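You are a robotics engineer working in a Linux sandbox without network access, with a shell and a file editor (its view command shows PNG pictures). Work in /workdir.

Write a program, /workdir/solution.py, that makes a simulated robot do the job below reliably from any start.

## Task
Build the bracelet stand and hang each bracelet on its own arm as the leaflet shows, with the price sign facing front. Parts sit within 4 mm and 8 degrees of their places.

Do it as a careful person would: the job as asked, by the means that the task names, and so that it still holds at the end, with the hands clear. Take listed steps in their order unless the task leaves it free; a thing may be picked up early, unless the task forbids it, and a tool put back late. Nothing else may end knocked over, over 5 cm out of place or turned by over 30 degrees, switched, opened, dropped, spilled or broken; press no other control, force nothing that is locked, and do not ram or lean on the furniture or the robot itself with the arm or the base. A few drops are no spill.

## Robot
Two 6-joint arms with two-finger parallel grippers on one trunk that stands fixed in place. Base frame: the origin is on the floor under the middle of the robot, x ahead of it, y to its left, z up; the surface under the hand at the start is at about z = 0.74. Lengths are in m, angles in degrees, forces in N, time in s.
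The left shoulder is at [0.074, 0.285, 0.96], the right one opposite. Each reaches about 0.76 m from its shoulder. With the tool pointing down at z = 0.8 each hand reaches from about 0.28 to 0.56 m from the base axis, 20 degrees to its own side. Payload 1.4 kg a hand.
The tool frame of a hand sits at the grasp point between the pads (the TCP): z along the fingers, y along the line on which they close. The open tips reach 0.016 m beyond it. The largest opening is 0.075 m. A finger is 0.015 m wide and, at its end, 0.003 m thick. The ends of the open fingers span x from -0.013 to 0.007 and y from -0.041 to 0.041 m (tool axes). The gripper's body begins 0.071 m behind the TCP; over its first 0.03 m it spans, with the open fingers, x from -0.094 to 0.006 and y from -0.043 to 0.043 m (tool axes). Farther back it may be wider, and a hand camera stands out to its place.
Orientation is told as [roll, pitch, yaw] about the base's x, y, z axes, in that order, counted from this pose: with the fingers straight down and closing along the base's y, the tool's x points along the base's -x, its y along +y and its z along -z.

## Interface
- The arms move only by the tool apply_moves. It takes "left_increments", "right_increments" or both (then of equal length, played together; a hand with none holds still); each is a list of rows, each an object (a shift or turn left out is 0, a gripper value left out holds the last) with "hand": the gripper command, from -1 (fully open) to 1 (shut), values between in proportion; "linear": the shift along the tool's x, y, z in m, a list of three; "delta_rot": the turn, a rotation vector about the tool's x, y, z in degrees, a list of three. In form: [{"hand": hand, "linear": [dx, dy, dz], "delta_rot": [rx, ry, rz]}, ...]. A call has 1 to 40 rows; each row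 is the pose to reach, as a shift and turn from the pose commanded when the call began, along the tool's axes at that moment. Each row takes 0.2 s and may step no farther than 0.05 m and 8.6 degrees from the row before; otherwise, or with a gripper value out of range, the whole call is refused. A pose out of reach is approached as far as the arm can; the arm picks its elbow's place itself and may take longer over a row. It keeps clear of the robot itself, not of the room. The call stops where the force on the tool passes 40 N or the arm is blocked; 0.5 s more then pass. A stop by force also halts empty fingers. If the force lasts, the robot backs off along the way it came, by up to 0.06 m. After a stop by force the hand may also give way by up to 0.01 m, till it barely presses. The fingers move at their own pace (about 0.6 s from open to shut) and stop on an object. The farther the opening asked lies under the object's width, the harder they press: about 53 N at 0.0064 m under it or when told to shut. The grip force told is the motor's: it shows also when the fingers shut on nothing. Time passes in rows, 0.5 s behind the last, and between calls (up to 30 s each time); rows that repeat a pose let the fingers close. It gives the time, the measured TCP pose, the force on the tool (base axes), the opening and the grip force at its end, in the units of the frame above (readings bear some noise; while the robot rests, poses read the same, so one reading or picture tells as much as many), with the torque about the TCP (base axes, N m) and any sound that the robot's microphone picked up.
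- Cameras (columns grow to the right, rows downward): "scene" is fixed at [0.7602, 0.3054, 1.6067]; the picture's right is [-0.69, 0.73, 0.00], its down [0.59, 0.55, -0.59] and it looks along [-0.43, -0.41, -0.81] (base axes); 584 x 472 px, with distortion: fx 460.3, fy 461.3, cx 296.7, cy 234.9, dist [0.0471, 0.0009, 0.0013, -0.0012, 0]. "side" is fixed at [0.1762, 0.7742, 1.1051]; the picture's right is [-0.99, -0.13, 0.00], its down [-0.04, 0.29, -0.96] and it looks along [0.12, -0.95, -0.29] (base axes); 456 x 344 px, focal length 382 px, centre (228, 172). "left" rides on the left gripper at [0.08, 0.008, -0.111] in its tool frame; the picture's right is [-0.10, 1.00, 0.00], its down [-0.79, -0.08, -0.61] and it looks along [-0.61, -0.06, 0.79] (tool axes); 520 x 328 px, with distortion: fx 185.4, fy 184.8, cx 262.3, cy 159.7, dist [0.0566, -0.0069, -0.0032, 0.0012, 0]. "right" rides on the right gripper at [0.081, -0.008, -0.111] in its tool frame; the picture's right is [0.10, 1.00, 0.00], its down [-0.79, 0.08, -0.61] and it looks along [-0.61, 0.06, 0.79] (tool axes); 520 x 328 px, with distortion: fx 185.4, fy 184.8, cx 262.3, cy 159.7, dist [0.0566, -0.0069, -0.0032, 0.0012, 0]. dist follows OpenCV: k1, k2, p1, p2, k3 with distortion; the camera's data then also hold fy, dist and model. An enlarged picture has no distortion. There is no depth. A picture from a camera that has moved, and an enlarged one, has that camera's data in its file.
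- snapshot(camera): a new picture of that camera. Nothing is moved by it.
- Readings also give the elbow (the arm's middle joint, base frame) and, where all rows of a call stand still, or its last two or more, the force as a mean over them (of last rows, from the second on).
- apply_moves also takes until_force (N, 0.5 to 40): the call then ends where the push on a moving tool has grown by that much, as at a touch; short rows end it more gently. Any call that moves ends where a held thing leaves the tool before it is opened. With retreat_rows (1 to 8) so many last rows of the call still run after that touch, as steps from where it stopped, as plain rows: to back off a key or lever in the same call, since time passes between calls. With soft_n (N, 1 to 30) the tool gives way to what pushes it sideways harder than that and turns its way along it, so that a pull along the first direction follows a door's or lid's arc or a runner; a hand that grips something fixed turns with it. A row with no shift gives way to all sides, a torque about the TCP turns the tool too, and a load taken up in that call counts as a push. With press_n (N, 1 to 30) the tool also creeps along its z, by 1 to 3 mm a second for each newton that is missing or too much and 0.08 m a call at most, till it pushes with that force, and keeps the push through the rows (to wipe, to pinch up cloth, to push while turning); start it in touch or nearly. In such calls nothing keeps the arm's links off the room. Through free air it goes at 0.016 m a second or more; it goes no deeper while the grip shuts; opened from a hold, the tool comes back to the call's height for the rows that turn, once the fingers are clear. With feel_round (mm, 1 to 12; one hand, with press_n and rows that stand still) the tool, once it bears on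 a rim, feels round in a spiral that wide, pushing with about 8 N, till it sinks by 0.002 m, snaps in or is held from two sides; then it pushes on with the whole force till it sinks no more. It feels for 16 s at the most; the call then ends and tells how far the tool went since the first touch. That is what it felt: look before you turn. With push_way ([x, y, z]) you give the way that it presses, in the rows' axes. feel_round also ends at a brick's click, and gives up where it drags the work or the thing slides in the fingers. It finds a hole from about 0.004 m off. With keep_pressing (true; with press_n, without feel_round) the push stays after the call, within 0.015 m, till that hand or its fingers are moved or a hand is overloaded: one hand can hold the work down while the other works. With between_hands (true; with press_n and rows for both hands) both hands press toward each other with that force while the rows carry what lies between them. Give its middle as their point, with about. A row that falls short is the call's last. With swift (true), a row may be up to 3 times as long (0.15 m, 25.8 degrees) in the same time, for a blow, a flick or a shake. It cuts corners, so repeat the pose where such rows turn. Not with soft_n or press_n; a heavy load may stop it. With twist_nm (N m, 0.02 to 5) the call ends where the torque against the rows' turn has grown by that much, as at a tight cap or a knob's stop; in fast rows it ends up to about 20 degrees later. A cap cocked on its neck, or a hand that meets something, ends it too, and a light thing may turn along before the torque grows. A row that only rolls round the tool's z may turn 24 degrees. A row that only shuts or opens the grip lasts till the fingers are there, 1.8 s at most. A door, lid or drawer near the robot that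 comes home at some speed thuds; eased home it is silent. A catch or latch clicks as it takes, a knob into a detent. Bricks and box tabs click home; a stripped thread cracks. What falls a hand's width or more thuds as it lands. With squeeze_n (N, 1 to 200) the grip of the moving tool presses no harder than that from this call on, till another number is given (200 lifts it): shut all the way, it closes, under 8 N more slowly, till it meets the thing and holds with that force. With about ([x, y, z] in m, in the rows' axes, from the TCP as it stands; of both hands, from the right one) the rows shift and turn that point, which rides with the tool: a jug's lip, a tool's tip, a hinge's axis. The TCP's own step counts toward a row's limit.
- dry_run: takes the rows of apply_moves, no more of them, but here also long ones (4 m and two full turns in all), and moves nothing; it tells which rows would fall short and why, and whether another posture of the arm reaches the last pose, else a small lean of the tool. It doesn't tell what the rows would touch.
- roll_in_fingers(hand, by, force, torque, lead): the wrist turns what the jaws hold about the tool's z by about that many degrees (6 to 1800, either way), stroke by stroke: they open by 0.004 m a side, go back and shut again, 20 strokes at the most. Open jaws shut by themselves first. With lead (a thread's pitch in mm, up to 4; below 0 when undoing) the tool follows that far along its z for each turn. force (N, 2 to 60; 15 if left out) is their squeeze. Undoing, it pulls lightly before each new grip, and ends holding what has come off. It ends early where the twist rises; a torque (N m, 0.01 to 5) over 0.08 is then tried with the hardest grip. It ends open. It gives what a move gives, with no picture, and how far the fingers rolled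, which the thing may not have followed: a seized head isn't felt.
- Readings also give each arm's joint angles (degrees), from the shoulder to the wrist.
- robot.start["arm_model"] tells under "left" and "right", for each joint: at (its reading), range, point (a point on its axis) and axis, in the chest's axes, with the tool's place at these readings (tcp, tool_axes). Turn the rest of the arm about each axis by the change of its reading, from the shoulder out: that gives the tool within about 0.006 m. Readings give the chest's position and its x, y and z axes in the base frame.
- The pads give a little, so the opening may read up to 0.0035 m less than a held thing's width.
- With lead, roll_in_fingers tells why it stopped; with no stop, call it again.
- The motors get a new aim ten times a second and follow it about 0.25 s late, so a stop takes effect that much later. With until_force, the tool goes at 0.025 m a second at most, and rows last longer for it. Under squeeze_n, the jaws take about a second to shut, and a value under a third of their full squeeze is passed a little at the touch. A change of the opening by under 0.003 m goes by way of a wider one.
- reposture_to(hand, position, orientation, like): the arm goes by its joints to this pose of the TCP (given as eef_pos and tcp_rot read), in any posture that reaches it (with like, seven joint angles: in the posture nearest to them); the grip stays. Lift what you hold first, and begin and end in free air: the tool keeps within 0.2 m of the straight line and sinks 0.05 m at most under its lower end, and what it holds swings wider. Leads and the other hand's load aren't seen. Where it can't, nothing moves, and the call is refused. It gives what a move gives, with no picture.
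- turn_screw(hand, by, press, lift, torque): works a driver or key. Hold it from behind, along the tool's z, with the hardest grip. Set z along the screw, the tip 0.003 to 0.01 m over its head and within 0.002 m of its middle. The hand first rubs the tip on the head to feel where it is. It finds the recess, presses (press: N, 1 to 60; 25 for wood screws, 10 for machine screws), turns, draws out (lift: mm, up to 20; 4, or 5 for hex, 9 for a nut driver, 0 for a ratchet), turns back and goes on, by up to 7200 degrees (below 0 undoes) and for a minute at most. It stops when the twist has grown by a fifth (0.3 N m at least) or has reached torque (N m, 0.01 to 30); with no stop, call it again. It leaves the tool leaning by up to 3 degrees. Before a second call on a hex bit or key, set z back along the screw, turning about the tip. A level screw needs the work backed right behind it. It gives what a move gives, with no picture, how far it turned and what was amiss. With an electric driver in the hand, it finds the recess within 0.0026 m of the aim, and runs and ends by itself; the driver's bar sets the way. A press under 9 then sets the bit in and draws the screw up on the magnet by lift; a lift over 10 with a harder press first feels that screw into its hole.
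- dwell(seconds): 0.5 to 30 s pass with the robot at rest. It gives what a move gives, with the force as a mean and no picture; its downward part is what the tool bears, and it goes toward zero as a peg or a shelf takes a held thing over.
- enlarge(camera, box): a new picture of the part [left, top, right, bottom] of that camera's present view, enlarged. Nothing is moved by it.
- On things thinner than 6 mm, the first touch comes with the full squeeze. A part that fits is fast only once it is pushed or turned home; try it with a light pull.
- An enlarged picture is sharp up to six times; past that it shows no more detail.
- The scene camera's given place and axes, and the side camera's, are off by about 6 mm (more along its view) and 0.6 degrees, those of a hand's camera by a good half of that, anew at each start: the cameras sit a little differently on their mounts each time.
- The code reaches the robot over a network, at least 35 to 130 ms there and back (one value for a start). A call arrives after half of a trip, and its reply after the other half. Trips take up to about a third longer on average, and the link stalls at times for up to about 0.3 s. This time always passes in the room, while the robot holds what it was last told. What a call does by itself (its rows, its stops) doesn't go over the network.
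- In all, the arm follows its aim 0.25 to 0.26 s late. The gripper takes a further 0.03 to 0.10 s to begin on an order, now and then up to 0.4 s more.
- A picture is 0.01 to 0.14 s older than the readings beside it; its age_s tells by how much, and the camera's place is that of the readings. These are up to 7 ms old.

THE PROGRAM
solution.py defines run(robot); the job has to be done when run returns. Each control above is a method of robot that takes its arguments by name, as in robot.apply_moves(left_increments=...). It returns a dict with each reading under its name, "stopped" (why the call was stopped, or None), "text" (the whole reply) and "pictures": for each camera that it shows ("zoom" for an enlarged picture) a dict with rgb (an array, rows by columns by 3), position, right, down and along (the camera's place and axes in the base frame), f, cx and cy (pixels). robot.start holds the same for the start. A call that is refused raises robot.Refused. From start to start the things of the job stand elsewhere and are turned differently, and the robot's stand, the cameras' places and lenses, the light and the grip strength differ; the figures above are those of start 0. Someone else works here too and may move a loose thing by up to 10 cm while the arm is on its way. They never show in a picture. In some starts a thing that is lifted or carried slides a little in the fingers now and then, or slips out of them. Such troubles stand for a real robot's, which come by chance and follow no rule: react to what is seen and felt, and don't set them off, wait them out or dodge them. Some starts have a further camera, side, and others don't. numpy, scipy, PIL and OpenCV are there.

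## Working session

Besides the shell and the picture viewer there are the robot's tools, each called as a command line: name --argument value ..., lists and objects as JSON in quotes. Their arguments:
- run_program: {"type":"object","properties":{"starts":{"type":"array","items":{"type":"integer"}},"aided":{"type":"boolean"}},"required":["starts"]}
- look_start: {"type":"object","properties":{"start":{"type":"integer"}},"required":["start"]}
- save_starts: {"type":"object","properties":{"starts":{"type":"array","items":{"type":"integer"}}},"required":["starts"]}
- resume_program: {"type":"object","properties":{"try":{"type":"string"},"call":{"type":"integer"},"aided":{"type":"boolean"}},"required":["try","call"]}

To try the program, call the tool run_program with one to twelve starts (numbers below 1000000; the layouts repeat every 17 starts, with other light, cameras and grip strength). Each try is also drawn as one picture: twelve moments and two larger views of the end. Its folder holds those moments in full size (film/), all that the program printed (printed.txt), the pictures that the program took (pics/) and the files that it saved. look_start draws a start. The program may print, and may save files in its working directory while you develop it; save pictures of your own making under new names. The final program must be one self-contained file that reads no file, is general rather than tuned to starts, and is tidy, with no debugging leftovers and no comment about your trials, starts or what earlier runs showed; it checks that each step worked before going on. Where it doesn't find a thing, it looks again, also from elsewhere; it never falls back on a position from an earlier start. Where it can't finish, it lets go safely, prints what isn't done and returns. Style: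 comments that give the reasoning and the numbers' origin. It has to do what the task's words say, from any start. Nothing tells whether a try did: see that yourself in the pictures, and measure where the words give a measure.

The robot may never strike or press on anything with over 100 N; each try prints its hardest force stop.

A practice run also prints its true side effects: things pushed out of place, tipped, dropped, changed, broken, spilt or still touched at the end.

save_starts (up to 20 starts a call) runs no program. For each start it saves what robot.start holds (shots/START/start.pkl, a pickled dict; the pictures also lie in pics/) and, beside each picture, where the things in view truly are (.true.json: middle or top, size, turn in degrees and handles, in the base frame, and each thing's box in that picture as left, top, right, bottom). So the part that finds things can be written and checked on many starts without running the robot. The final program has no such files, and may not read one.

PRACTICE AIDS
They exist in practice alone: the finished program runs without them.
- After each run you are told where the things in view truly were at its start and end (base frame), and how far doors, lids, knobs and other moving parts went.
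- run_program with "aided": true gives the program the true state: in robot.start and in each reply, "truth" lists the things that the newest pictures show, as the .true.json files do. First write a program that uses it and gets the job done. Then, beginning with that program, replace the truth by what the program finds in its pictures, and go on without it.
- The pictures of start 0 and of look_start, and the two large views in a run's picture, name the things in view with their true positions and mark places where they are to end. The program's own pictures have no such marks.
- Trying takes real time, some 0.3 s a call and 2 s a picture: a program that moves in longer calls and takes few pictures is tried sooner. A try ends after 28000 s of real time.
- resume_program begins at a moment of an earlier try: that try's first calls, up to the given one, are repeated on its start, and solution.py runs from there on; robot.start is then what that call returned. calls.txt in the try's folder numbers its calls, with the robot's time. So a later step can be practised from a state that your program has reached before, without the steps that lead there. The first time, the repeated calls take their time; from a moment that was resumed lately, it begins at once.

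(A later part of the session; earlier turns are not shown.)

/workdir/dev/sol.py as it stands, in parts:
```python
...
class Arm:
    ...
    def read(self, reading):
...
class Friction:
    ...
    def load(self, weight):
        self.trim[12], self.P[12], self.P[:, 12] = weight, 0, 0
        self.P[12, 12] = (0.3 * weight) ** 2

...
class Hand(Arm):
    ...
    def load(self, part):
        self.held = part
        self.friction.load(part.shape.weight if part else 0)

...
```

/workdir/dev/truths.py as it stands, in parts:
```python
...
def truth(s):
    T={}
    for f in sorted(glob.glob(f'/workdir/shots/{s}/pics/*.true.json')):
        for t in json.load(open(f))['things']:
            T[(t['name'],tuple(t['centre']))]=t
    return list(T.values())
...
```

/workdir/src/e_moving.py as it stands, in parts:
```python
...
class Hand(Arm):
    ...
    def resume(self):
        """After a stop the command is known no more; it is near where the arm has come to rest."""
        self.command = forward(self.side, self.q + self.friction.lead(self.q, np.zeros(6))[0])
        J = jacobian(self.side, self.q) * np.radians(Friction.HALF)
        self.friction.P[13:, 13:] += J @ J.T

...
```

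```bash
cd /workdir && sed -i 's/J = jacobian(self.side, self.q) \* np.radians(Friction.HALF)/J = jacobian(self.side, self.q) * np.radians(1)/' src/e_moving.py && cat src/g_planning.py && awk '/DONE sign/{f=1} f' runs/031_start45/log.txt | cut -c1-150 | sed -n 1,62p
```

```text
# ------------------------------------------------------------------------------------ choosing grasps

# The open fingers keep this far from a part, and come and go along this much of the tool's axis.
PLAY, BACK = 0.007, 0.036
# A part waits this far over its joint; a shorter move would be spoilt by the joints' sticking.
HOVER = 0.012
# The costs below are rough risks on one scale, on which passing a part to the other hand counts this much.
PASSING = 2.5

Hold = namedtuple("Hold", "cost hand grasp width poses")


class Site:
    """Where a part is taken or left: the poses that it may have, and the shifts that lead it away."""

    def __init__(self, poses, way, costs=0.0):
        self.poses, self.way = np.reshape(poses, (-1, 4, 4)), np.array(way, float)
        self.costs = costs * np.ones(len(self.poses))

    def stops(self, H):
        """Hand poses that the site calls for, each with the gap between the pads and the part."""
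        return ([(H @ at(z=-back), PLAY) for back in (0, BACK / 2, BACK)]
                + [(at(*shift) @ H, 0) for shift in self.way])

    def postures(self, hand, grasps, slack):
        """Cost for each grasp and each of the poses, from the nearness of the joints' ends."""
        H, slack = (self.poses[None] @ grasps[:, None]).reshape(-1, 4, 4), min(slack, 1.0)
        index = np.flatnonzero(headroom(inverse(hand.side, H)) > -slack)
        least = np.min([headroom(inverse(hand.side, T)) for T, _ in self.stops(H[index])], 0)
        costs = np.full(len(H), np.inf)
        costs[index] = np.where(least > -slack, 2.5 * np.exp(-least / 7), np.inf)
        return costs.reshape(len(grasps), -1) + self.costs

    def crowding(self, hand, grasps, widths, costs, obstacles, slack):
        """Adds to such costs, for each grasp's best poses, what the nearness of obstacles is worth."""
        most = min(max(12, 1500 // len(costs)), costs.shape[1])
        costs = np.where(costs <= np.sort(costs, 1)[:, most - 1:most], costs, np.inf)
        g, p = np.nonzero(np.isfinite(costs))
        room = np.full(len(g), 0.03)
        for T, play in self.stops(self.poses[p] @ grasps[g]):
            i = np.flatnonzero(room > -0.001 * slack)
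            if len(i):
                points = arm_balls(hand.side, inverse(hand.side, T[i]), widths[g[i]] + 2 * play)
                room[i] = np.minimum(room[i], arm_room(points, obstacles))
        costs[g, p] += np.where(room > -0.001 * slack, 5 * np.exp(-np.maximum(room, -0.004) / 0.004), np.inf)
        return costs


def unthreading(bar, x):
    """The shifts that lead a bracelet from x on a bar to 22 mm past its end, with the bar in its middle."""
    return [np.sign(x) * out * bar.pose[:3, 0] + [0, 0, 0.008] for out in np.linspace(0, 0.108 - abs(x), 3)]


def origin(part):
    """The site at which a part is taken: a bracelet that hangs is slid off its bar, all else is lifted."""
    hangs = part.kind in BRACELETS and part.parent is not None
    return Site(part.pose, unthreading(part.parent, part.local[0, 3]) if hangs else [(0, 0, 0.015), (0, 0, 0.032)])


class Joint:
    """A plug-in joint. The part sinks by depth to its seat on the parent; tip is its spot that enters first."""

    def __init__(self, parent, seat, depth, lead_in, tip=EYE):
        self.parent, self.seat, self.depth, self.lead_in, self.tip = parent, seat, depth, lead_in, tip

    def pose(self, height=0.0):
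        return self.parent.pose @ at(z=height) @ self.seat

    @property
    def mouth(self):
        return self.pose(self.depth) @ self.tip

    def guesses(self):
        """Poses that a part may have been left in here, each with its covariance and parent."""
        return [(self.seat, spread([0.0003, 0.0003, 0.001], 0.7), self.parent)]

    def take(self, part):
        part.put(*self.guesses()[0])
        part.give = spread([0.0005, 0.0005, 0.005], 1.5)

    def holds(self, part):
        return part.parent is self.parent and (part.bears or gap(part.local @ self.tip, self.seat @ self.tip)[0] < 0.003)

    def site(self, part):
        return Site(self.pose() @ part.shape.turns, [(0, 0, self.depth / 2), (0, 0, self.depth + HOVER)])


class Peg:
    """A bracelet's place on an arm of a bar. Unless exact, any place on that arm will do."""
    # The ring's inside, and how far its middle hangs under the bar's axis.
    INSIDE = Beads.CIRCLE - Beads.BEAD
    DROOP = INSIDE - 0.0155

    def __init__(self, parent, x, exact):
        self.parent, self.seat, self.exact = parent, at(x, 0, -self.DROOP) @ rz(90), exact

    def guesses(self):
        return [(at(x) @ self.seat, spread([0.001, 0.004, 0.001], [3, 6, 8]), self.parent)
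                for x in (0, -0.012, 0.012, -0.024, 0.024)]

    def take(self, part):
        part.put(*self.guesses()[0])

    def holds(self, part):
        # The task allows 4 mm and 8 degrees; the rest is left to the error of sight.
        off, askew = abs(part.local[0, 3] - self.seat[0, 3]), np.degrees(np.arccos(min(abs(part.local[0, 1]), 1)))
        return part.parent is self.parent and (off < 0.0033 and askew < 7 if self.exact else off < 0.03)

    def site(self, part):
        """The ring is let go just over the bar and may lean for the hand's sake, as it swings straight by itself."""
        bar = self.parent.pose
        yaw, lean = (a.ravel() for a in np.meshgrid([-20, -10, 0, 10, 20], [-24, -12, 0, 12, 24]))
        poses = at(z=0.003) @ bar @ self.seat @ at(z=self.INSIDE) @ rz(yaw) @ rx(lean) @ at(z=-self.INSIDE)
        way = unthreading(self.parent, self.seat[0, 3])
        others = [(b.shape, b.pose) for b in part.world.bodies if b not in (part, self.parent)]
        balls = part.shape.balls
        room = np.min([clearance(apply(at(*s) @ poses, balls[:, :3]), balls[:, 3], others) for s in way], 0)
        costs = (yaw / 16) ** 2 + (lean / 20) ** 2 + 3 * np.exp(-room / 0.003)
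        keep = np.argsort(costs)[:13]
        return Site(chain(poses[keep], part.shape.turns), way, np.repeat(costs[keep], len(part.shape.turns)))


def scenery(part):
    """The obstacles that stay while a part is handled."""
    return [(SHAPES["trunk"], EYE)] + [(b.shape, b.pose) for b in part.world.bodies if b is not part]


def best_holds(hand, sites, grasps, widths, costs, obstacles, slack=0.0):
    """Grasps that serve at all the sites, best first. With slack the hand may graze things by so many mm."""
    tables = []
    for site in sites:
        tables.append(np.vstack([site.postures(hand, grasps[i:i + 100], slack) for i in range(0, len(grasps), 100)]))
        keep = np.isfinite(tables[-1]).any(1)
        grasps, widths, costs, tables = grasps[keep], widths[keep], costs[keep], [t[keep] for t in tables]
        if not keep.any():
            return []
    least = costs + sum(t.min(1) for t in tables)
    order, found = np.argsort(least), []
    for first in range(0, min(len(order), 1200), 100):
        i, rated = order[first:first + 100], []
        if len(found) > 30 and min(f.cost for f in found) < least[i[0]] + 0.3:
            break
        for site, table in zip(sites, tables):
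            if len(i):
                rated.append(site.crowding(hand, grasps[i], widths[i], table[i], obstacles, slack))
                keep = np.isfinite(rated[-1]).any(1)
                i, rated = i[keep], [r[keep] for r in rated]
        found += [Hold(costs[k] + sum(r[n].min() for r in rated), hand, grasps[k], widths[k],
                       [site.poses[r[n].argmin()] for site, r in zip(sites, rated)]) for n, k in enumerate(i)]
    return sorted(found, key=lambda f: f.cost)


def hand_balls(hold):
    """The balls of a hand that holds a part or backs away from it, in the part's frame."""
    fingers = [apply(at(y=s * (hold.width / 2 + play)), FINGER_BALLS[:, :3] * [1, s, 1])
               for play in (0, PLAY) for s in (1, -1)]
    return apply(hold.grasp, np.vstack([np.array(ARM_BALLS[6])[:, :3]] + fingers))


def sharing(first, second):
    """For each pair from two lists of holds, the cost of having both hands on the part."""
    radii = np.r_[RADII[HAND], RADII[FINGERS]]
    theirs = np.vstack([hand_balls(hold) for hold in second])
    gaps = np.array([((cdist(theirs, hand_balls(hold)) - radii).min(1).reshape(len(second), -1) - radii).min(1)
                     for hold in first])
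    return np.where(gaps > 0.004, PASSING + 5 * np.exp(-abs(gaps) / 0.005), np.inf)


def meeting(giver, taker, part, obstacles):
    """A pose of the part in free air at which one hold can follow the other; None if there is none."""
    one, two = giver.hand.side, taker.hand.side
    poses = forward(one, uniform(LOW + 8, HIGH - 8, (20000, 6))) @ inv(giver.grasp)
    poses = poses[(abs(poses[:, :3, 3] - [0.4, 0, 1.02]) < [0.2, 0.25, 0.16]).all(1)]
    poses = (at(*RANDOM.normal(0, 0.04, (3, 12, 1))) @ poses).reshape(-1, 4, 4)
    q = np.array([inverse(side, poses @ hold.grasp @ at(z=-back))
                  for back in (0, BACK + 0.02) for side, hold in ((one, giver), (two, taker))])
    spare = headroom(q).min(0)
    for i in np.argsort(-spare)[:40]:
        a, b = arm_balls(one, q[0, i], giver.width), arm_balls(two, q[1, i], taker.width)
        apart = cdist(a, b) - RADII - RADII[:, None]
        apart[HAND, HAND] = 1
        load = apply(poses[i], part.shape.balls[:, :3])
        if (spare[i] > 4 and apart.min() > 0.025 and arm_room(np.array([a, b]), obstacles).min() > 0.028
                and clearance(load[None], part.shape.balls[:, 3], obstacles)[0] > 0.028):
            return poses[i]
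    return None


def plan(part, goal, slack=0):
    """The holds that bring a part to its goal, from the first (or present) one on.

    The last has the part's final pose; one that takes the part from the other hand has their meeting pose first.
    A part at the very end of the reach calls for more samples and for slack: a finger may brush the table.
    """
    hands, obstacles = part.world.arms, scenery(part)
    there, (grasps, widths, costs) = goal.site(part), part.shape.grasps(4000 * (1 + 2 * slack))
    if part.kind in POSTS or part.kind in ("cone", "sign"):
        # The hand's own camera sees the joint only in this band before the fingers.
        costs = costs + 0.8 * (abs(inv(grasps)[:, 0, 3] - 0.042) > 0.033)

    def some(hand, site):
        """Holds of all sorts that serve at one site."""
        found = best_holds(hand, [site], grasps[::3], widths[::3], 0 * costs[::3], obstacles, slack)[:60]
        own = {g.tobytes(): c for g, c in zip(grasps, costs)}
        found = [hold._replace(cost=hold.cost + own[hold.grasp.tobytes()]) for hold in found]
        return found + best_holds(hand, [site], grasps[1::3], widths[1::3], costs[1::3], obstacles, slack)[:40]

    if part.parent in hands:
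        here, now = None, Hold(0, part.parent, inv(part.local), part.parent.opening, [])
        direct = best_holds(now.hand, [there], now.grasp[None], np.array([now.width]), np.zeros(1), obstacles, slack + 1.5)
    else:
        here = origin(part)
        direct = sum((best_holds(hand, [here, there], grasps, widths, costs, obstacles, slack)[:1] for hand in hands), [])
    best = min(direct, key=lambda hold: hold.cost, default=None)
    bound = np.inf if best is None else best.cost - (0 if here else 3)
    if bound < PASSING + 1:
        return [best]
    firsts = {hand: some(hand, here) if here else [now] * (hand is now.hand) for hand in hands}
    lasts = {hand: some(hand, there) for hand in hands}
    chains = []
    for hand in (hand for hand in hands if firsts[hand]):
        start, direct_ends, own_ends = firsts[hand], lasts[hand.other], lasts[hand]
        before = np.array([hold.cost for hold in start])[:, None]
        if direct_ends:
            total = before + sharing(start, direct_ends) + [hold.cost for hold in direct_ends]
            chains += [(total[i, j], [start[i], direct_ends[j]]) for j, i in enumerate(total.argmin(0))]
        if own_ends:
            # The other hand holds the part for a moment, so that this one can take it anew.
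            middles = [Hold(costs[k], hand.other, grasps[k], widths[k], []) for k in choice(len(grasps), 80)]
            into, onward = before + sharing(start, middles), sharing(middles, own_ends) + [h.cost for h in own_ends]
            chains += [(into[:, m].min() + hold.cost + onward[m].min(),
                        [start[into[:, m].argmin()], hold, own_ends[onward[m].argmin()]]) for m, hold in enumerate(middles)]
    for cost, holds in sorted(chains, key=lambda c: c[0])[:25]:
        if cost < bound:
            poses = [meeting(a, b, part, obstacles) for a, b in zip(holds, holds[1:])]
            if all(pose is not None for pose in poses):
                return holds[:1] + [hold._replace(poses=[pose] + hold.poses) for hold, pose in zip(holds[1:], poses)]
    if best is None and slack == 4:
        raise Missing(part, "has no grasp that brings it to its place")
    return [best] if best else plan(part, goal, slack + 2)
DONE sign 35 [ 0.1  0.1 -0.1 -0.2  0.4  0.1]
checkpoint 348 t 809.5
pick c348 t810 cpu49 left cost 0.6 at [-9.4  0.  41.1] pink
  p110 c351 left f191 pink True 0.99/0.94/75 moved 2.9/0.2 +1/1
  p111 c353 left f342 pink True 0.97/0.81/64 moved 0.7/0.1 +1/1
  slide c354 miss [-0.6 -0.   0.9] 0.3 deg Fz 0 w 24.8 
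  p112 c355 left f321 pink True 0.97/0.90/68 moved 0.7/0.1 +1/1
  slide c356 miss [-0.1 -0.1  0.5] 0.1 deg Fz 0 w 24.8 
  slide c358 miss [-1.5  0.8 -1.7] 0.1 deg Fz 0 w 10.2 kg 0.39
  p113 c359 scene f2672 pink True 0.99/0.98/246 moved 1.2/0.5 +1/1
hang c359 t840 cpu49 left cost 0.4 at [-9.1  0.2 42.5] pink
  p114 c361 scene f2893 pink True 0.99/0.95/283 moved 5.4/0.4 +2/2
  p115 c362 left f191 bar True 0.98/0.97/160 moved 1.0/0.2; pink True 1.00/1.00/38 moved 1.6/0.1 +3/3
  p116 c364 left f191 bar True 0.99/0.96/146 moved 2.1/0.3; pink True 1.00/1.00/35 moved 0.3/0.0 +3/3
  p117 c365 scene f2603 pink True 0.99/0.91/217 moved 0.7/0.1 +3/3
  p118 c366 left f373 pink True 0.99/0.91/75 moved 0.9/0.1; bar True 0.99/0.98/226 moved 0.8/0.3 +2/2
   doubt 0.83
  slide c367 miss [0.5 0.4 0.6] 0.2 deg Fz -1 w 10.2 kg 0.37
  p119 c368 left f416 pink True 0.99/0.95/67 moved 0.1/0.0; bar True 0.98/0.96/232 moved 1.7/0.3 +3/3
   doubt 0.79
   threaded [-0.6 -0.1  8.2]
  slide c369 miss [-0.3 -1.3 -0.1] 0.3 deg Fz 1 w 10.2 kg 0.38
   placed [-1.3  0.2 -0.1]
  slide c370 miss [-0.6 -1.2 -0.1] 0.3 deg Fz 0 w 10.2 kg 0.38
   placed [-1.3  0.4 -0.1]
  slide c371 miss [0.8 0.3 0.3] 0.2 deg Fz -0 w 10.2 kg 0.37
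   placed [ 0.4 -0.8  0.3]
  slide c373 miss [-0.1 -1.9  1.8] 0.6 deg Fz 0 w 25.4 
  p120 c374 left f332 pink True 0.99/0.94/75 moved 1.9/10.5 +4/4
DONE pink 26 [  0.1  -2.4  -0.3   0.1 -10.5  -0.6]
checkpoint 374 t 865.5
pick c374 t866 cpu50 right cost 0.7 at [-8.1  0.  41.4] blue
  p121 c378 right f191 blue True 0.95/0.88/55 moved 0.7/0.2 +2/2
  p122 c380 right f343 blue True 0.96/0.87/89 moved 1.0/0.3 +2/2
  slide c381 miss [ 0.2 -0.4  0.2] 0.3 deg Fz 0 w 25.1 
  p123 c382 right f318 blue True 0.98/0.86/86 moved 0.6/0.2 +2/2
  slide c383 miss [ 0.9 -0.6 -0.5] 0.4 deg Fz -0 w 25.1 
  slide c385 miss [-0.4  0.1 -0.4] 0.3 deg Fz -1 w 10.2 kg 0.35
  p124 c386 scene f2028 blue True 0.98/0.95/208 moved 2.1/1.0 +2/2
hang c386 t898 cpu51 right cost 0.6 at [-7.4  0.7 41.7] blue
  p125 c388 scene f2297 blue True 1.00/1.00/257 moved 2.8/0.2 +2/2
  p126 c389 right f191 bar True 0.94/0.83/163 moved 1.5/0.4; blue True 0.97/0.89/40 moved 0.8/0.2 +4/4
  p127 c391 right f191 bar True 0.96/0.81/143 moved 1.9/0.3; blue True 1.00/1.00/39 moved 0.2/0.1 +4/4
  p128 c392 scene f2079 blue True 1.00/0.97/204 moved 0.6/0.2 +3/3
  p129 c393 right f355 blue True 0.99/0.91/74 moved 0.5/0.0; bar True 0.94/0.82/224 moved 0.9/0.2 +2/2
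   doubt 0.84
  slide c394 miss [-0.5 -0.8 -1.9] 0.3 deg Fz -1 w 10.2 kg 0.40
  p130 c395 right f402 blue True 0.96/0.87/80 moved 0.2/0.2; bar True 0.97/0.92/220 moved 0.8/0.2 +3/3
   doubt 0.76
   threaded [-0.3  0.1  5.9]
  slide c396 miss [-0.6  1.7 -0.2] 0.6 deg Fz 0 w 10.2 kg 0.41
   placed [ 1.6  0.8 -0.2]
  slide c397 miss [-0.2  0.4 -0.6] 0.2 deg Fz 0 w 10.2 kg 0.42
   placed [ 0.4  0.2 -0.6]
  slide c399 miss [1.  0.7 0.7] 0.4 deg Fz 0 w 25.4 
  p131 c400 right f318 blue True 1.00/1.00/75 moved 2.4/10.6 +4/4
DONE blue 26 [ -0.1   1.3  -0.5  -0.4 -10.5   0.1]
checkpoint 400 t 926.7
pick c400 t927 cpu61 right cost 0.4 at [ -7.9 -13.7  38.4] orange
  p132 c402 right f191 orange True 0.90/0.77/82 moved 5.6/0.7 +1/1
  p133 c404 right f323 orange True 0.91/0.84/118 moved 3.1/0.3 +1/1
  slide c405 miss [-0.9 -1.8 -2.2] 0.5 deg Fz 1 w 25.4 
```

```bash
cd /workdir && awk '/DONE blue/{f=1} f' runs/031_start45/log.txt | grep -v "slide\|doubt\|placed\|checkpoint" | cut -c1-140 | awk '/^  p[0-9]/{ if ($0 !~ /False/) next } {print}' ; grep "DONE\|^hang" runs/031_start35/log.txt | tail -14;  grep "DONE\|^hang" runs/031_start47/log.txt | tail -20; grep "DONE\|^hang" runs/031_start46/log.txt | tail -14
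```

```text
DONE blue 26 [ -0.1   1.3  -0.5  -0.4 -10.5   0.1]
pick c400 t927 cpu61 right cost 0.4 at [ -7.9 -13.7  38.4] orange
take_over c410 t958 cpu68 left cost 6.1 at [-17.2  13.4  34.7] orange
hang c423 t995 cpu69 left cost 5.9 at [-18.6  11.9  35.5] orange
   threaded [-0.2  0.8  6.9]
DONE orange 37 [-0.  -2.2 -1.   1.7 -8.8  7.4]
pick c437 t1029 cpu92 right cost 9.3 at [  7.1 -18.3  35.5] orange
Trying again: right arm: no free way
RECOVER 438 right arm: no free way
pick c438 t1060 cpu120 left cost 17.4 at [-18.1  15.7  32.7] orange
hang c448 t1112 cpu128 left cost 8.2 at [-19.2  15.7  32.2] orange
   threaded [ 0.1 -1.3  8. ]
DONE orange 24 [-0.7 -1.1 -0.8 -1.4  6.7 12. ]
pick c462 t1141 cpu174 right cost 10.1 at [ 11.2 -23.5  29.1] orange
Trying again: right arm: no free way
RECOVER 463 right arm: no free way
pick c463 t1178 cpu219 left cost 11.4 at [-0.7 33.1 10. ] orange
take_over c474 t1235 cpu228 right cost 5.7 at [ 17.8 -10.3  34.4] orange
hang c489 t1286 cpu229 right cost 5.2 at [ 17.6 -10.3  34.4] orange
  >> 491 dry_run ['every row is in reach']
  >> 493 dry_run ['every row is in reach']
   threaded [-1.4  0.7  9.1]
DONE orange 43 [  1.   -1.9  -0.7   2.2  10.5 -10.1]
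pick c506 t1328 cpu241 right cost 4.6 at [-17.3   0.   37.9] red
hang c517 t1366 cpu241 right cost 4.4 at [-17.6  -0.6  37.9] red
   threaded [-2.2 -0.8  8.8]
DONE red 24 [  0.3   0.4  -1.4  -3.2 -10.2  -0.5]
pick c530 t1391 cpu244 right cost 2.9 at [-7.9  0.  41.5] black
hang c540 t1413 cpu245 right cost 2.7 at [-7.7  0.  42.9] black
   threaded [-1.7 -0.4  6.6]
DONE black 26 [-0.1 -4.1 -0.8  0.4 -7.9  0.2]
pick c556 t1445 cpu256 right cost 7.1 at [-9.3  0.  41.2] black
hang c566 t1472 cpu258 right cost 2.5 at [-8.8  0.5 42.8] black
   threaded [ 0.8 -1.3  8.1]
DONE black 23 [-0.6 -3.8 -1.3  1.4 10.5 -0.7]
pick c579 t1493 cpu287 right cost 8.9 at [-8.   0.  41.5] black
hang c589 t1538 cpu288 right cost 3.0 at [-8.4 -0.7 44. ] black
   threaded [ 0.4 -0.7  9. ]
DONE black 25 [-0.5 -4.2 -1.3 -0.  11.5  0. ]
pick c604 t1560 cpu301 left cost 0.0 at [-2.1 -0.  42.2] green
take_over c616 t1601 cpu309 right cost 2.4 at [-5.1  0.  42. ] green
hang c629 t1642 cpu309 right cost 3.3 at [-7.8 -0.5 42. ] green
  p235 c638 right f362 green True 0.97/0.93/66 moved 0.4/0.2; bar False 0.00/0.00/0 moved 2.2/0.3 +5/5
   threaded [-1.3  0.4  5.8]
DONE green 43 [-0.5  1.5 -1.7 -2.1  9.7 -0.1]
  >> 666 dry_run ['every row is in reach']
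  >> 669 dry_run ['right hand would fall short: row 15, 16, 17, 18, 19, 20, 21, 22, 23, 24, 25 (row 15: joint 4 at its end (1 is at the shou
  >> 670 dry_run ['every row is in reach']
The stand is built and the bracelets hang on it.
truth: pin 3/-67! blu 1/-81! bla 2/-89! gre 2/-89! ora 2/80! red 1/-90!
short:33 medium:35 tall:40 bar:28 bar:33 bar:39 cone:33 [c285 p96 the sign has no grasp that brings it to its place] sign:35 pink:26 blue:26
hang c413 t1004 cpu40 left cost 0.5 at [-8.8  0.5 41.9] pink
DONE pink 27 [-0.3 -2.1 -0.4  0.4 -9.4 -0.6]
hang c438 t1059 cpu42 right cost 0.4 at [-15.    0.   39.3] blue
DONE blue 27 [-0.3  0.4 -0.4 -0.6 -7.4 -0.3]
hang c498 t1238 cpu70 left cost 6.5 at [-16.9   7.9  35.3] orange
DONE orange 61 [ 0.4 -0.8 -0.4  2.3  3.5 12. ]
hang c524 t1329 cpu118 left cost 1.5 at [-16.3  10.6  45.1] orange
DONE orange 23 [ 0.  -2.4 -0.6  1.5 10.   0.4]
hang c548 t1391 cpu130 right cost 5.2 at [-18.3  -8.1  36.2] red
DONE red 25 [-0.1 -0.8 -0.4 -2.  -5.4 -0.9]
hang c576 t1455 cpu134 left cost 2.1 at [-11.5   0.1  41.3] black
DONE black 29 [ 0.1 -1.5 -0.3  0.7 -8.1  0. ]
hang c606 t1541 cpu149 left cost 4.4 at [-8.2  0.4 39.9] green
DONE green 29 [-0.2 -0.5 -0.3  0.7 10.7 -0.4]
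DONE cone 56 [-0.1  0.2 -0.1 -0.   0.2 -0. ]
DONE sign 137 [-0.   0.2 -0.6 -0.2 -0.1 -0.1]
hang c482 t1072 cpu44 left cost 1.2 at [-21.2   0.1  37.6] pink
DONE pink 26 [ -0.   -2.3  -0.5  -0.  -10.6 -10.2]
hang c510 t1120 cpu47 left cost 1.5 at [-20.3   3.9  34.5] pink
DONE pink 26 [-0.2 -3.3 -0.5  0.  -5.   0.2]
hang c539 t1185 cpu51 right cost 1.4 at [-14.   -8.8  37.7] pink
DONE pink 30 [-0.6 -3.4 -0.9 -0.4 -6.8  0.1]
hang c564 t1225 cpu54 right cost 1.0 at [-16.    0.5  40.9] blue
DONE blue 26 [-0.   0.3 -1.4 -3.3 -7.8 -5.2]
hang c591 t1298 cpu67 left cost 3.5 at [25.3  0.6 28.5] orange
DONE orange 25 [ 0.2 -1.  -1.2  1.  10.3 -2.1]
hang c615 t1351 cpu69 right cost 2.0 at [26.   0.6 28.5] red
DONE red 25 [-0.2  1.   0.1 -0.4 -7.7 -1.1]
hang c639 t1399 cpu72 right cost 2.5 at [-8.5  0.8 42. ] black
DONE black 24 [ 0.2 -2.8 -1.2 -0.5 -9.9 -0.5]
hang c666 t1464 cpu86 right cost 2.7 at [-12.2  10.8  40.2] green
DONE green 27 [ 0.2 -0.1 -0.3 -0.5 -5.5  5.4]
hang c694 t1533 cpu92 left cost 0.8 at [-19.    1.4  35.5] blue
DONE blue 29 [-0.1  1.  -0.2 -0.3  7.8 -4. ]
hang c342 t791 cpu37 right cost 0.4 at [-1.8  0.2 43.4] pink
DONE pink 39 [ 0.1 -2.2 -0.1  0.1  7.3  1.2]
hang c373 t879 cpu40 right cost 0.5 at [-4.   0.  42.3] blue
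DONE blue 30 [ 0.2  1.7 -0.6 -0.6  5.   1.2]
hang c408 t980 cpu42 right cost 1.0 at [-11.3  -0.2  37.8] black
DONE black 39 [ 0.5 -2.9 -0.8  0.7  7.6  0.2]
hang c449 t1107 cpu46 left cost 0.7 at [-10.3   0.1  40.5] green
DONE green 36 [-0.2  4.3  0.   1.   7.1 -0.1]
hang c484 t1215 cpu52 right cost 0.6 at [-13.3   0.6  39.3] green
DONE green 35 [ 0.2  0.5 -0.1  0.1  6.9  1.5]
hang c516 t1302 cpu57 right cost 2.0 at [-15.7   3.1  37.2] orange
DONE orange 35 [-0.3 -2.1 -0.6  0.3  5.  -0.8]
hang c548 t1390 cpu60 right cost 1.1 at [-8.6  0.3 42.1] red
DONE red 32 [ 0.3  2.9 -0.5 -0.4  6.5  0.9]
```

View /workdir/runs/031_start45/film.png

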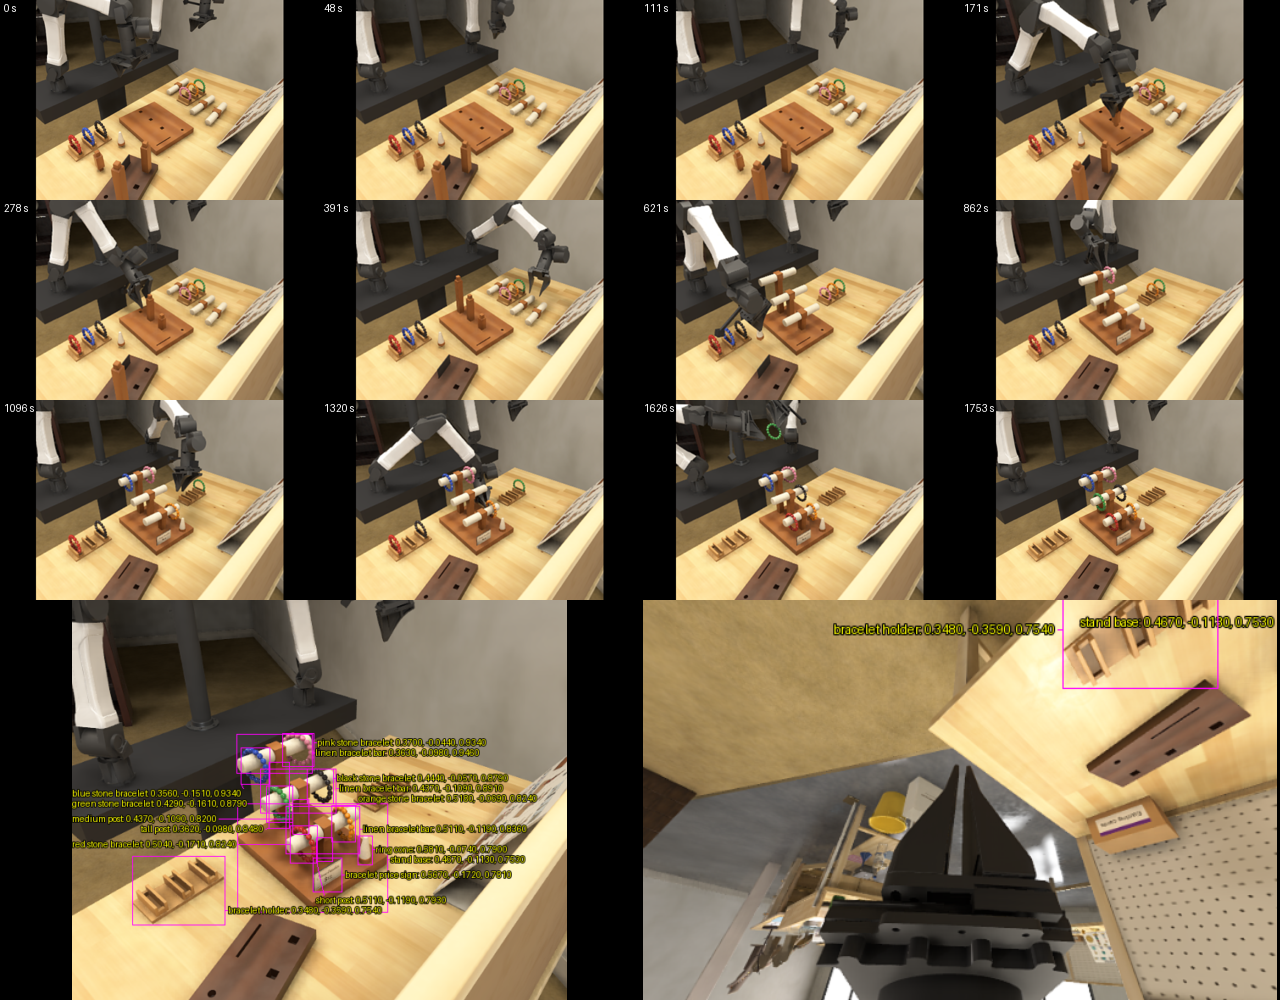

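```bash
cd /workdir && cat > dev/t50.py <<'E'
import json,glob,sys,re,numpy as np
for d in sorted(glob.glob(f'/workdir/runs/{sys.argv[1]}*')):
    try: T=json.load(open(d+'/truth.json'))
    except: continue
    b=next(t for t in T if t['name']=='stand base'); a=np.radians(b['yaw']); ex=np.array([np.cos(a),np.sin(a),0]); ey=np.array([-ex[1],ex[0],0])
    bars=[t for t in T if ' bar' in t['name']]; log=open(d+'/log.txt').read(); out=[]
    for c in 'pink blue black green orange red'.split():
        t=next((t for t in T if t['name'].startswith(c)),None); m=re.findall(r'DONE %s \d+ \[(.*?)\]'%c,log)
        if not t or not m: continue
        B=min(bars,key=lambda u:abs(u['centre'][2]-t['centre'][2]-.012)); e=np.array(t['centre'])-B['centre']; v=np.array(m[-1].split(),float); s=np.sign(e@ex)
        out.append('%s %.1f(%.1f) y%.1f z%.1f a%.0f(%.0f)'%(c[:3],abs(e@ex)*1e3-52,-s*v[1],e@ey*1e3,e[2]*1e3,(t['yaw']-b['yaw']+90)%180-90,v[5]))
    print(d[-2:],' | '.join(out))
E
python dev/t50.py 031; python -c "
import json;print(json.load(open('/workdir/runs/031_start45/truth.json'))[7])"; awk '/DONE cone/{f=1} /DONE sign/{f=0} f' runs/031_start47/log.txt | grep -v "nudge\|slide" | cut -c1-150 | head -120
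```

```text
34 pin -0.1(1.7) y0.4 z-12.0 a0(-1) | blu -0.1(0.3) y-0.4 z-12.0 a0(-0) | bla 0.8(2.0) y0.9 z-12.0 a0(-1) | gre -0.1(0.3) y-0.4 z-12.0 a1(-0) | ora 0.4(1.9) y-0.5 z-12.0 a0(0) | red -0.1(0.7) y-0.4 z-12.0 a0(-0)
35 pin 2.1(2.1) y-0.2 z-12.0 a0(-1) | blu 0.1(0.4) y0.3 z-12.0 a3(-0) | bla 0.1(1.5) y-1.3 z-12.0 a-2(0) | gre 0.2(-0.5) y2.3 z-12.0 a-3(-0) | ora 1.1(2.4) y-0.2 z-12.0 a-1(0) | red 1.1(-0.8) y0.2 z-12.0 a10(-1)
37 pin 0.2(0.4) y0.5 z-12.0 a1(-0) | blu -0.8(0.1) y-0.4 z-12.0 a1(0) | bla -0.8(0.4) y0.4 z-12.0 a0(1) | gre 1.2(1.5) y-0.6 z-12.0 a1(1) | ora 1.2(1.4) y0.6 z-12.0 a0(-0) | red -0.8(0.2) y-0.4 z-12.0 a0(-0)
38 pin -1.5(-1.1) y0.0 z-12.0 a0(-1) | blu -0.5(-0.4) y-0.2 z-12.0 a0(0) | bla 0.6(1.1) y-0.7 z-12.0 a0(1) | gre 0.5(1.9) y-0.3 z-12.0 a1(0) | ora -0.5(0.6) y0.2 z-12.0 a0(0) | red 0.6(1.6) y0.7 z-12.0 a1(1)
41 
44 pin 1.1(1.4) y0.3 z-12.0 a0(-2) | blu -0.8(0.1) y-0.4 z-12.0 a0(-0) | bla 0.2(1.8) y0.4 z-12.0 a0(-0) | gre 1.1(1.3) y0.7 z-12.0 a2(1) | ora 0.2(2.2) y0.4 z-12.0 a1(-1) | red 1.1(2.0) y-0.3 z-12.0 a2(1)
45 pin 2.4(2.4) y0.6 z-12.0 a23(-1) | blu 1.5(1.3) y-0.4 z-12.0 a9(0) | bla 0.5(4.2) y0.3 z-12.0 a1(0) | gre 0.6(1.5) y0.7 z-12.0 a1(-0) | ora -1.5(1.9) y0.0 z-12.0 a-10(-10) | red 0.5(0.4) y-0.3 z-12.0 a0(-0)
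46 pin 2.1(2.2) y-0.8 z-12.0 a-1(1) | blu 1.1(1.7) y-0.3 z-12.0 a1(1) | bla 0.1(2.9) y-0.6 z-12.0 a0(0) | gre 0.2(0.5) y-0.4 z-12.0 a1(2) | ora 1.1(2.1) y0.3 z-12.0 a-1(-1) | red 3.1(2.9) y-0.2 z-12.0 a0(1)
47 pin 0.0(3.4) y-0.2 z-12.0 a1(0) | blu 1.0(1.0) y0.1 z-12.0 a-3(-4) | bla -1.0(2.8) y-0.2 z-12.0 a0(-0) | gre 0.0(-0.1) y-0.8 z-12.0 a6(5) | ora 0.0(1.0) y-0.2 z-12.0 a-2(-2) | red 0.0(1.0) y0.2 z-12.0 a0(-1)
{'name': 'red stone bracelet', 'centre': [0.504, -0.171, 0.824], 'size': [0.011, 0.08, 0.08], 'yaw': -98.0, 'tilt': 10, 'foot_top_z': [0.777, 0.871]}
DONE cone 56 [-0.1  0.2 -0.1 -0.   0.2 -0. ]
checkpoint 334 t 745.6
pick c334 t746 cpu36 right cost 1.4 at [13.1  0.  44.7] sign
  p113 c337 right f191 sign True 0.92/0.74/38 moved 2.0/0.4 +2/2
  p114 c339 right f341 sign True 1.00/1.00/89 moved 1.3/0.3 +2/2
  p115 c341 right f318 sign True 0.99/0.96/91 moved 0.4/0.0 +2/2
  p116 c345 right f295 sign True 0.99/0.95/80 moved 0.9/1.1 +1/1
plug c345 t773 cpu36 right cost 0.4 at [14.   0.  44.4] sign
  p117 c348 right f295 sign True 1.00/1.00/82 moved 0.9/0.2 +4/4
  p118 c349 right f191 base True 0.99/0.94/184 moved 0.1/0.0; sign True 0.98/0.89/54 moved 0.3/0.1 +4/4
  p119 c351 right f404 sign True 1.00/1.00/112 moved 0.5/0.3; base True 0.95/0.82/206 moved 1.1/0.2 +4/4
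  p120 c352 scene f3083 sign True 1.00/1.00/81 moved 1.9/0.5; base True 0.94/0.86/208 moved 0.4/0.0 +4/4
go_and_see c352 t789 cpu37 left sign base
  p121 c355 left f191  +6/6
  p122 c356 left f714 sign True 0.93/0.63/119 moved 2.3/0.3; base True 0.94/0.86/212 moved 0.7/0.3 +4/4
   doubt 0.48
   offset [ 2.3 -4.7 27.9]
  p123 c359 right f399 sign True 0.99/0.96/113 moved 0.2/0.1; base True 0.95/0.82/198 moved 1.1/0.2 +4/4
  p124 c360 left f714 sign True 0.87/0.52/118 moved 0.3/0.0; base True 0.96/0.94/198 moved 0.3/0.1 +4/4
  p125 c361 scene f3081 sign True 0.99/0.96/77 moved 0.4/0.1; base True 0.96/0.88/178 moved 0.1/0.0 +4/4
   doubt 0.36
   offset [ 0.8 -5.2 20.8]
   lowered [-0.4  0.7  7.9]
   wiggled [-0.7  0.8  8.1]
   wiggled [-0.7  1.1  8.1]
   wiggled [-0.6  0.9  8.1]
   wiggled [-0.7  1.1  8. ]
   wiggled [-0.7  1.1  8. ]
   wiggled [-0.9  0.9  7.9]
   wiggled [-0.9  0.8  7.9]
  p126 c373 right f291 sign True 0.99/0.95/83 moved 0.3/0.2 +5/5
  p127 c374 right f414 sign True 1.00/1.00/117 moved 0.7/0.4; base True 0.98/0.85/157 moved 0.3/0.1 +2/4
  p128 c375 left f714 sign True 1.00/1.00/116 moved 0.8/0.5; base True 0.98/0.97/229 moved 1.0/0.1 +4/4
  p129 c376 scene f3081 sign True 0.96/0.93/69 moved 0.3/0.1; base True 0.80/0.71/224 moved 0.1/0.1 +3/4
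   doubt 0.42
   offset [-2.  -0.1 22.2]
  p130 c381 right f399 sign True 1.00/1.00/114 moved 0.2/0.0; base True 0.97/0.87/197 moved 0.3/0.1 +4/4
  p131 c382 left f714 sign True 0.95/0.47/117 moved 0.2/0.1; base True 0.99/0.98/198 moved 0.2/0.0 +4/4
  p132 c383 scene f3081 sign True 1.00/1.00/78 moved 0.3/0.0; base True 0.95/0.88/184 moved 0.2/0.0 +4/4
   doubt 0.34
   offset [ 2.3 -4.6 21.4]
   lowered [-0.6  0.2  9.4]
   wiggled [-0.2  0.2  9.3]
   wiggled [-0.6  1.1  9.8]
   wiggled [-0.2  0.   9.9]
   wiggled [ 0.6 -1.9  9.8]
   wiggled [-0.7  0.4  9.7]
   wiggled [-0.7  0.3  9.7]
   wiggled [-0.6  0.   9.8]
  p133 c400 right f289 sign True 0.99/0.95/84 moved 0.3/0.2 +5/5
  p134 c401 right f409 sign True 0.98/0.84/117 moved 0.9/0.4; base True 0.98/0.93/192 moved 0.4/0.1 +4/4
  p135 c402 left f714 sign True 0.97/0.68/115 moved 0.5/0.1; base True 0.97/0.86/226 moved 0.3/0.0 +4/4
  p136 c403 scene f3081 sign True 0.98/0.95/41 moved 0.4/0.1; base True 0.82/0.74/218 moved 0.3/0.1 +3/4
   doubt 0.47
   offset [-0.6 -0.8 19.9]
  p137 c410 right f401 sign True 1.00/1.00/114 moved 0.3/0.0; base True 0.93/0.77/207 moved 1.3/0.2 +4/4
  p138 c411 left f714 sign True 0.87/0.50/118 moved 0.4/0.1; base True 0.98/0.96/203 moved 0.2/0.1 +4/4
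  p139 c412 scene f3081 sign True 1.00/1.00/89 moved 0.4/0.1; base True 0.94/0.87/186 moved 0.3/0.0 +4/4
   doubt 0.38
   offset [ 1.6 -5.9 23.5]
   lowered [-1.5  1.5  8. ]
   wiggled [-1.8  0.5  8.3]
   wiggled [-1.9  0.8  8.1]
   wiggled [-1.8  0.8  8.4]
   wiggled [-1.5  0.4  8.4]
   wiggled [-0.7  1.   8.4]
   wiggled [-0.8  1.1  8.4]
   wiggled [0.1 1.1 8.5]
  p140 c423 right f291 sign True 1.00/1.00/83 moved 0.4/0.3 +5/5
  p141 c424 right f409 sign True 1.00/1.00/117 moved 0.8/0.4; base True 0.98/0.89/191 moved 0.6/0.1 +4/4
  p142 c425 left f714 sign True 0.91/0.82/116 moved 1.4/0.5; base True 0.91/0.86/227 moved 0.4/0.1 +4/4
  p143 c426 scene f3081 sign True 0.95/0.92/37 moved 0.3/0.1; base True 0.80/0.71/220 moved 0.2/0.1 +3/4
   doubt 0.46
   offset [-0.5  0.3 20.9]
  p144 c429 right f399 sign True 1.00/1.00/114 moved 0.4/0.0; base True 0.96/0.85/198 moved 0.7/0.1 +4/4
  p145 c430 left f714 sign True 0.99/0.99/111 moved 5.4/0.3; base True 0.97/0.95/195 moved 0.3/0.0 +4/4
  p146 c431 right f402 sign True 1.00/1.00/115 moved 4.0/0.6; base True 0.99/0.96/173 moved 0.6/0.1 +2/4
  p147 c432 scene f3081 sign True 1.00/1.00/76 moved 0.4/0.1; base True 0.96/0.88/178 moved 0.3/0.0 +4/4
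go_and_see c432 t958 cpu40 left sign base
  p148 c434 left f191  +6/6
  p149 c435 left f611 sign True 0.96/0.75/106 moved 0.7/0.2; base True 1.00/1.00/157 moved 0.4/0.2 +4/4
   doubt 0.40
   offset [ 0.  -5.2 22.3]
   lowered [-0.8 -0.6  9.5]
   wiggled [-0.2  0.   9.5]
   wiggled [-0.3 -0.4  9.6]
   wiggled [-0.4 -0.2 10.1]
   wiggled [-0.3 -0.5 10. ]
   wiggled [-0.2 -0.6 10. ]
   wiggled [-0.  -0.9 10.1]
   wiggled [-0.1 -0.8 10. ]
  p150 c453 right f288 sign True 1.00/1.00/85 moved 0.9/0.4 +5/5
  p151 c454 right f401 sign True 1.00/1.00/114 moved 1.3/0.2; base True 0.91/0.70/196 moved 0.8/0.0 +4/4
  p152 c455 left f607 sign True 0.94/0.71/110 moved 1.3/0.4; base True 0.96/0.94/134 moved 0.8/0.0 +4/4
  p153 c456 scene f3081 sign True 1.00/1.00/43 moved 0.4/0.1; base True 0.82/0.75/220 moved 0.5/0.1 +3/4
   doubt 0.48
   offset [ 2.4  0.7 21.2]
  p154 c458 right f395 sign True 1.00/1.00/113 moved 0.4/0.1; base True 0.94/0.79/208 moved 0.4/0.0 +4/4
  p155 c459 left f611 sign True 0.96/0.77/110 moved 0.5/0.2; base True 1.00/1.00/153 moved 0.2/0.0 +4/4
  p156 c460 scene f3081 sign True 0.99/0.97/87 moved 0.1/0.1; base True 0.95/0.87/184 moved 0.1/0.0 +4/4
   doubt 0.32
   offset [ 3.4 -6.  23.1]
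   lowered [ 1.  -0.2  9.7]
   wiggled [0.1 1.7 7.5]
   wiggled [0.2 1.6 4.4]
   pushed 0 [0.3 0.9 0.2]
  p157 c467 right f397 sign True 0.99/0.97/69 moved 0.4/0.1; base True 0.92/0.70/165 moved 0.4/0.2 +4/4
  p158 c468 left f627 sign True 0.97/0.92/62 moved 0.3/0.1; base True 0.98/0.97/126 moved 0.5/0.1 +4/4
   doubt 0.67
   offset [0.2 0.8 0.1]
  p159 c471 right f332 sign True 0.99/0.96/91 moved 0.9/0.2 +5/5
```

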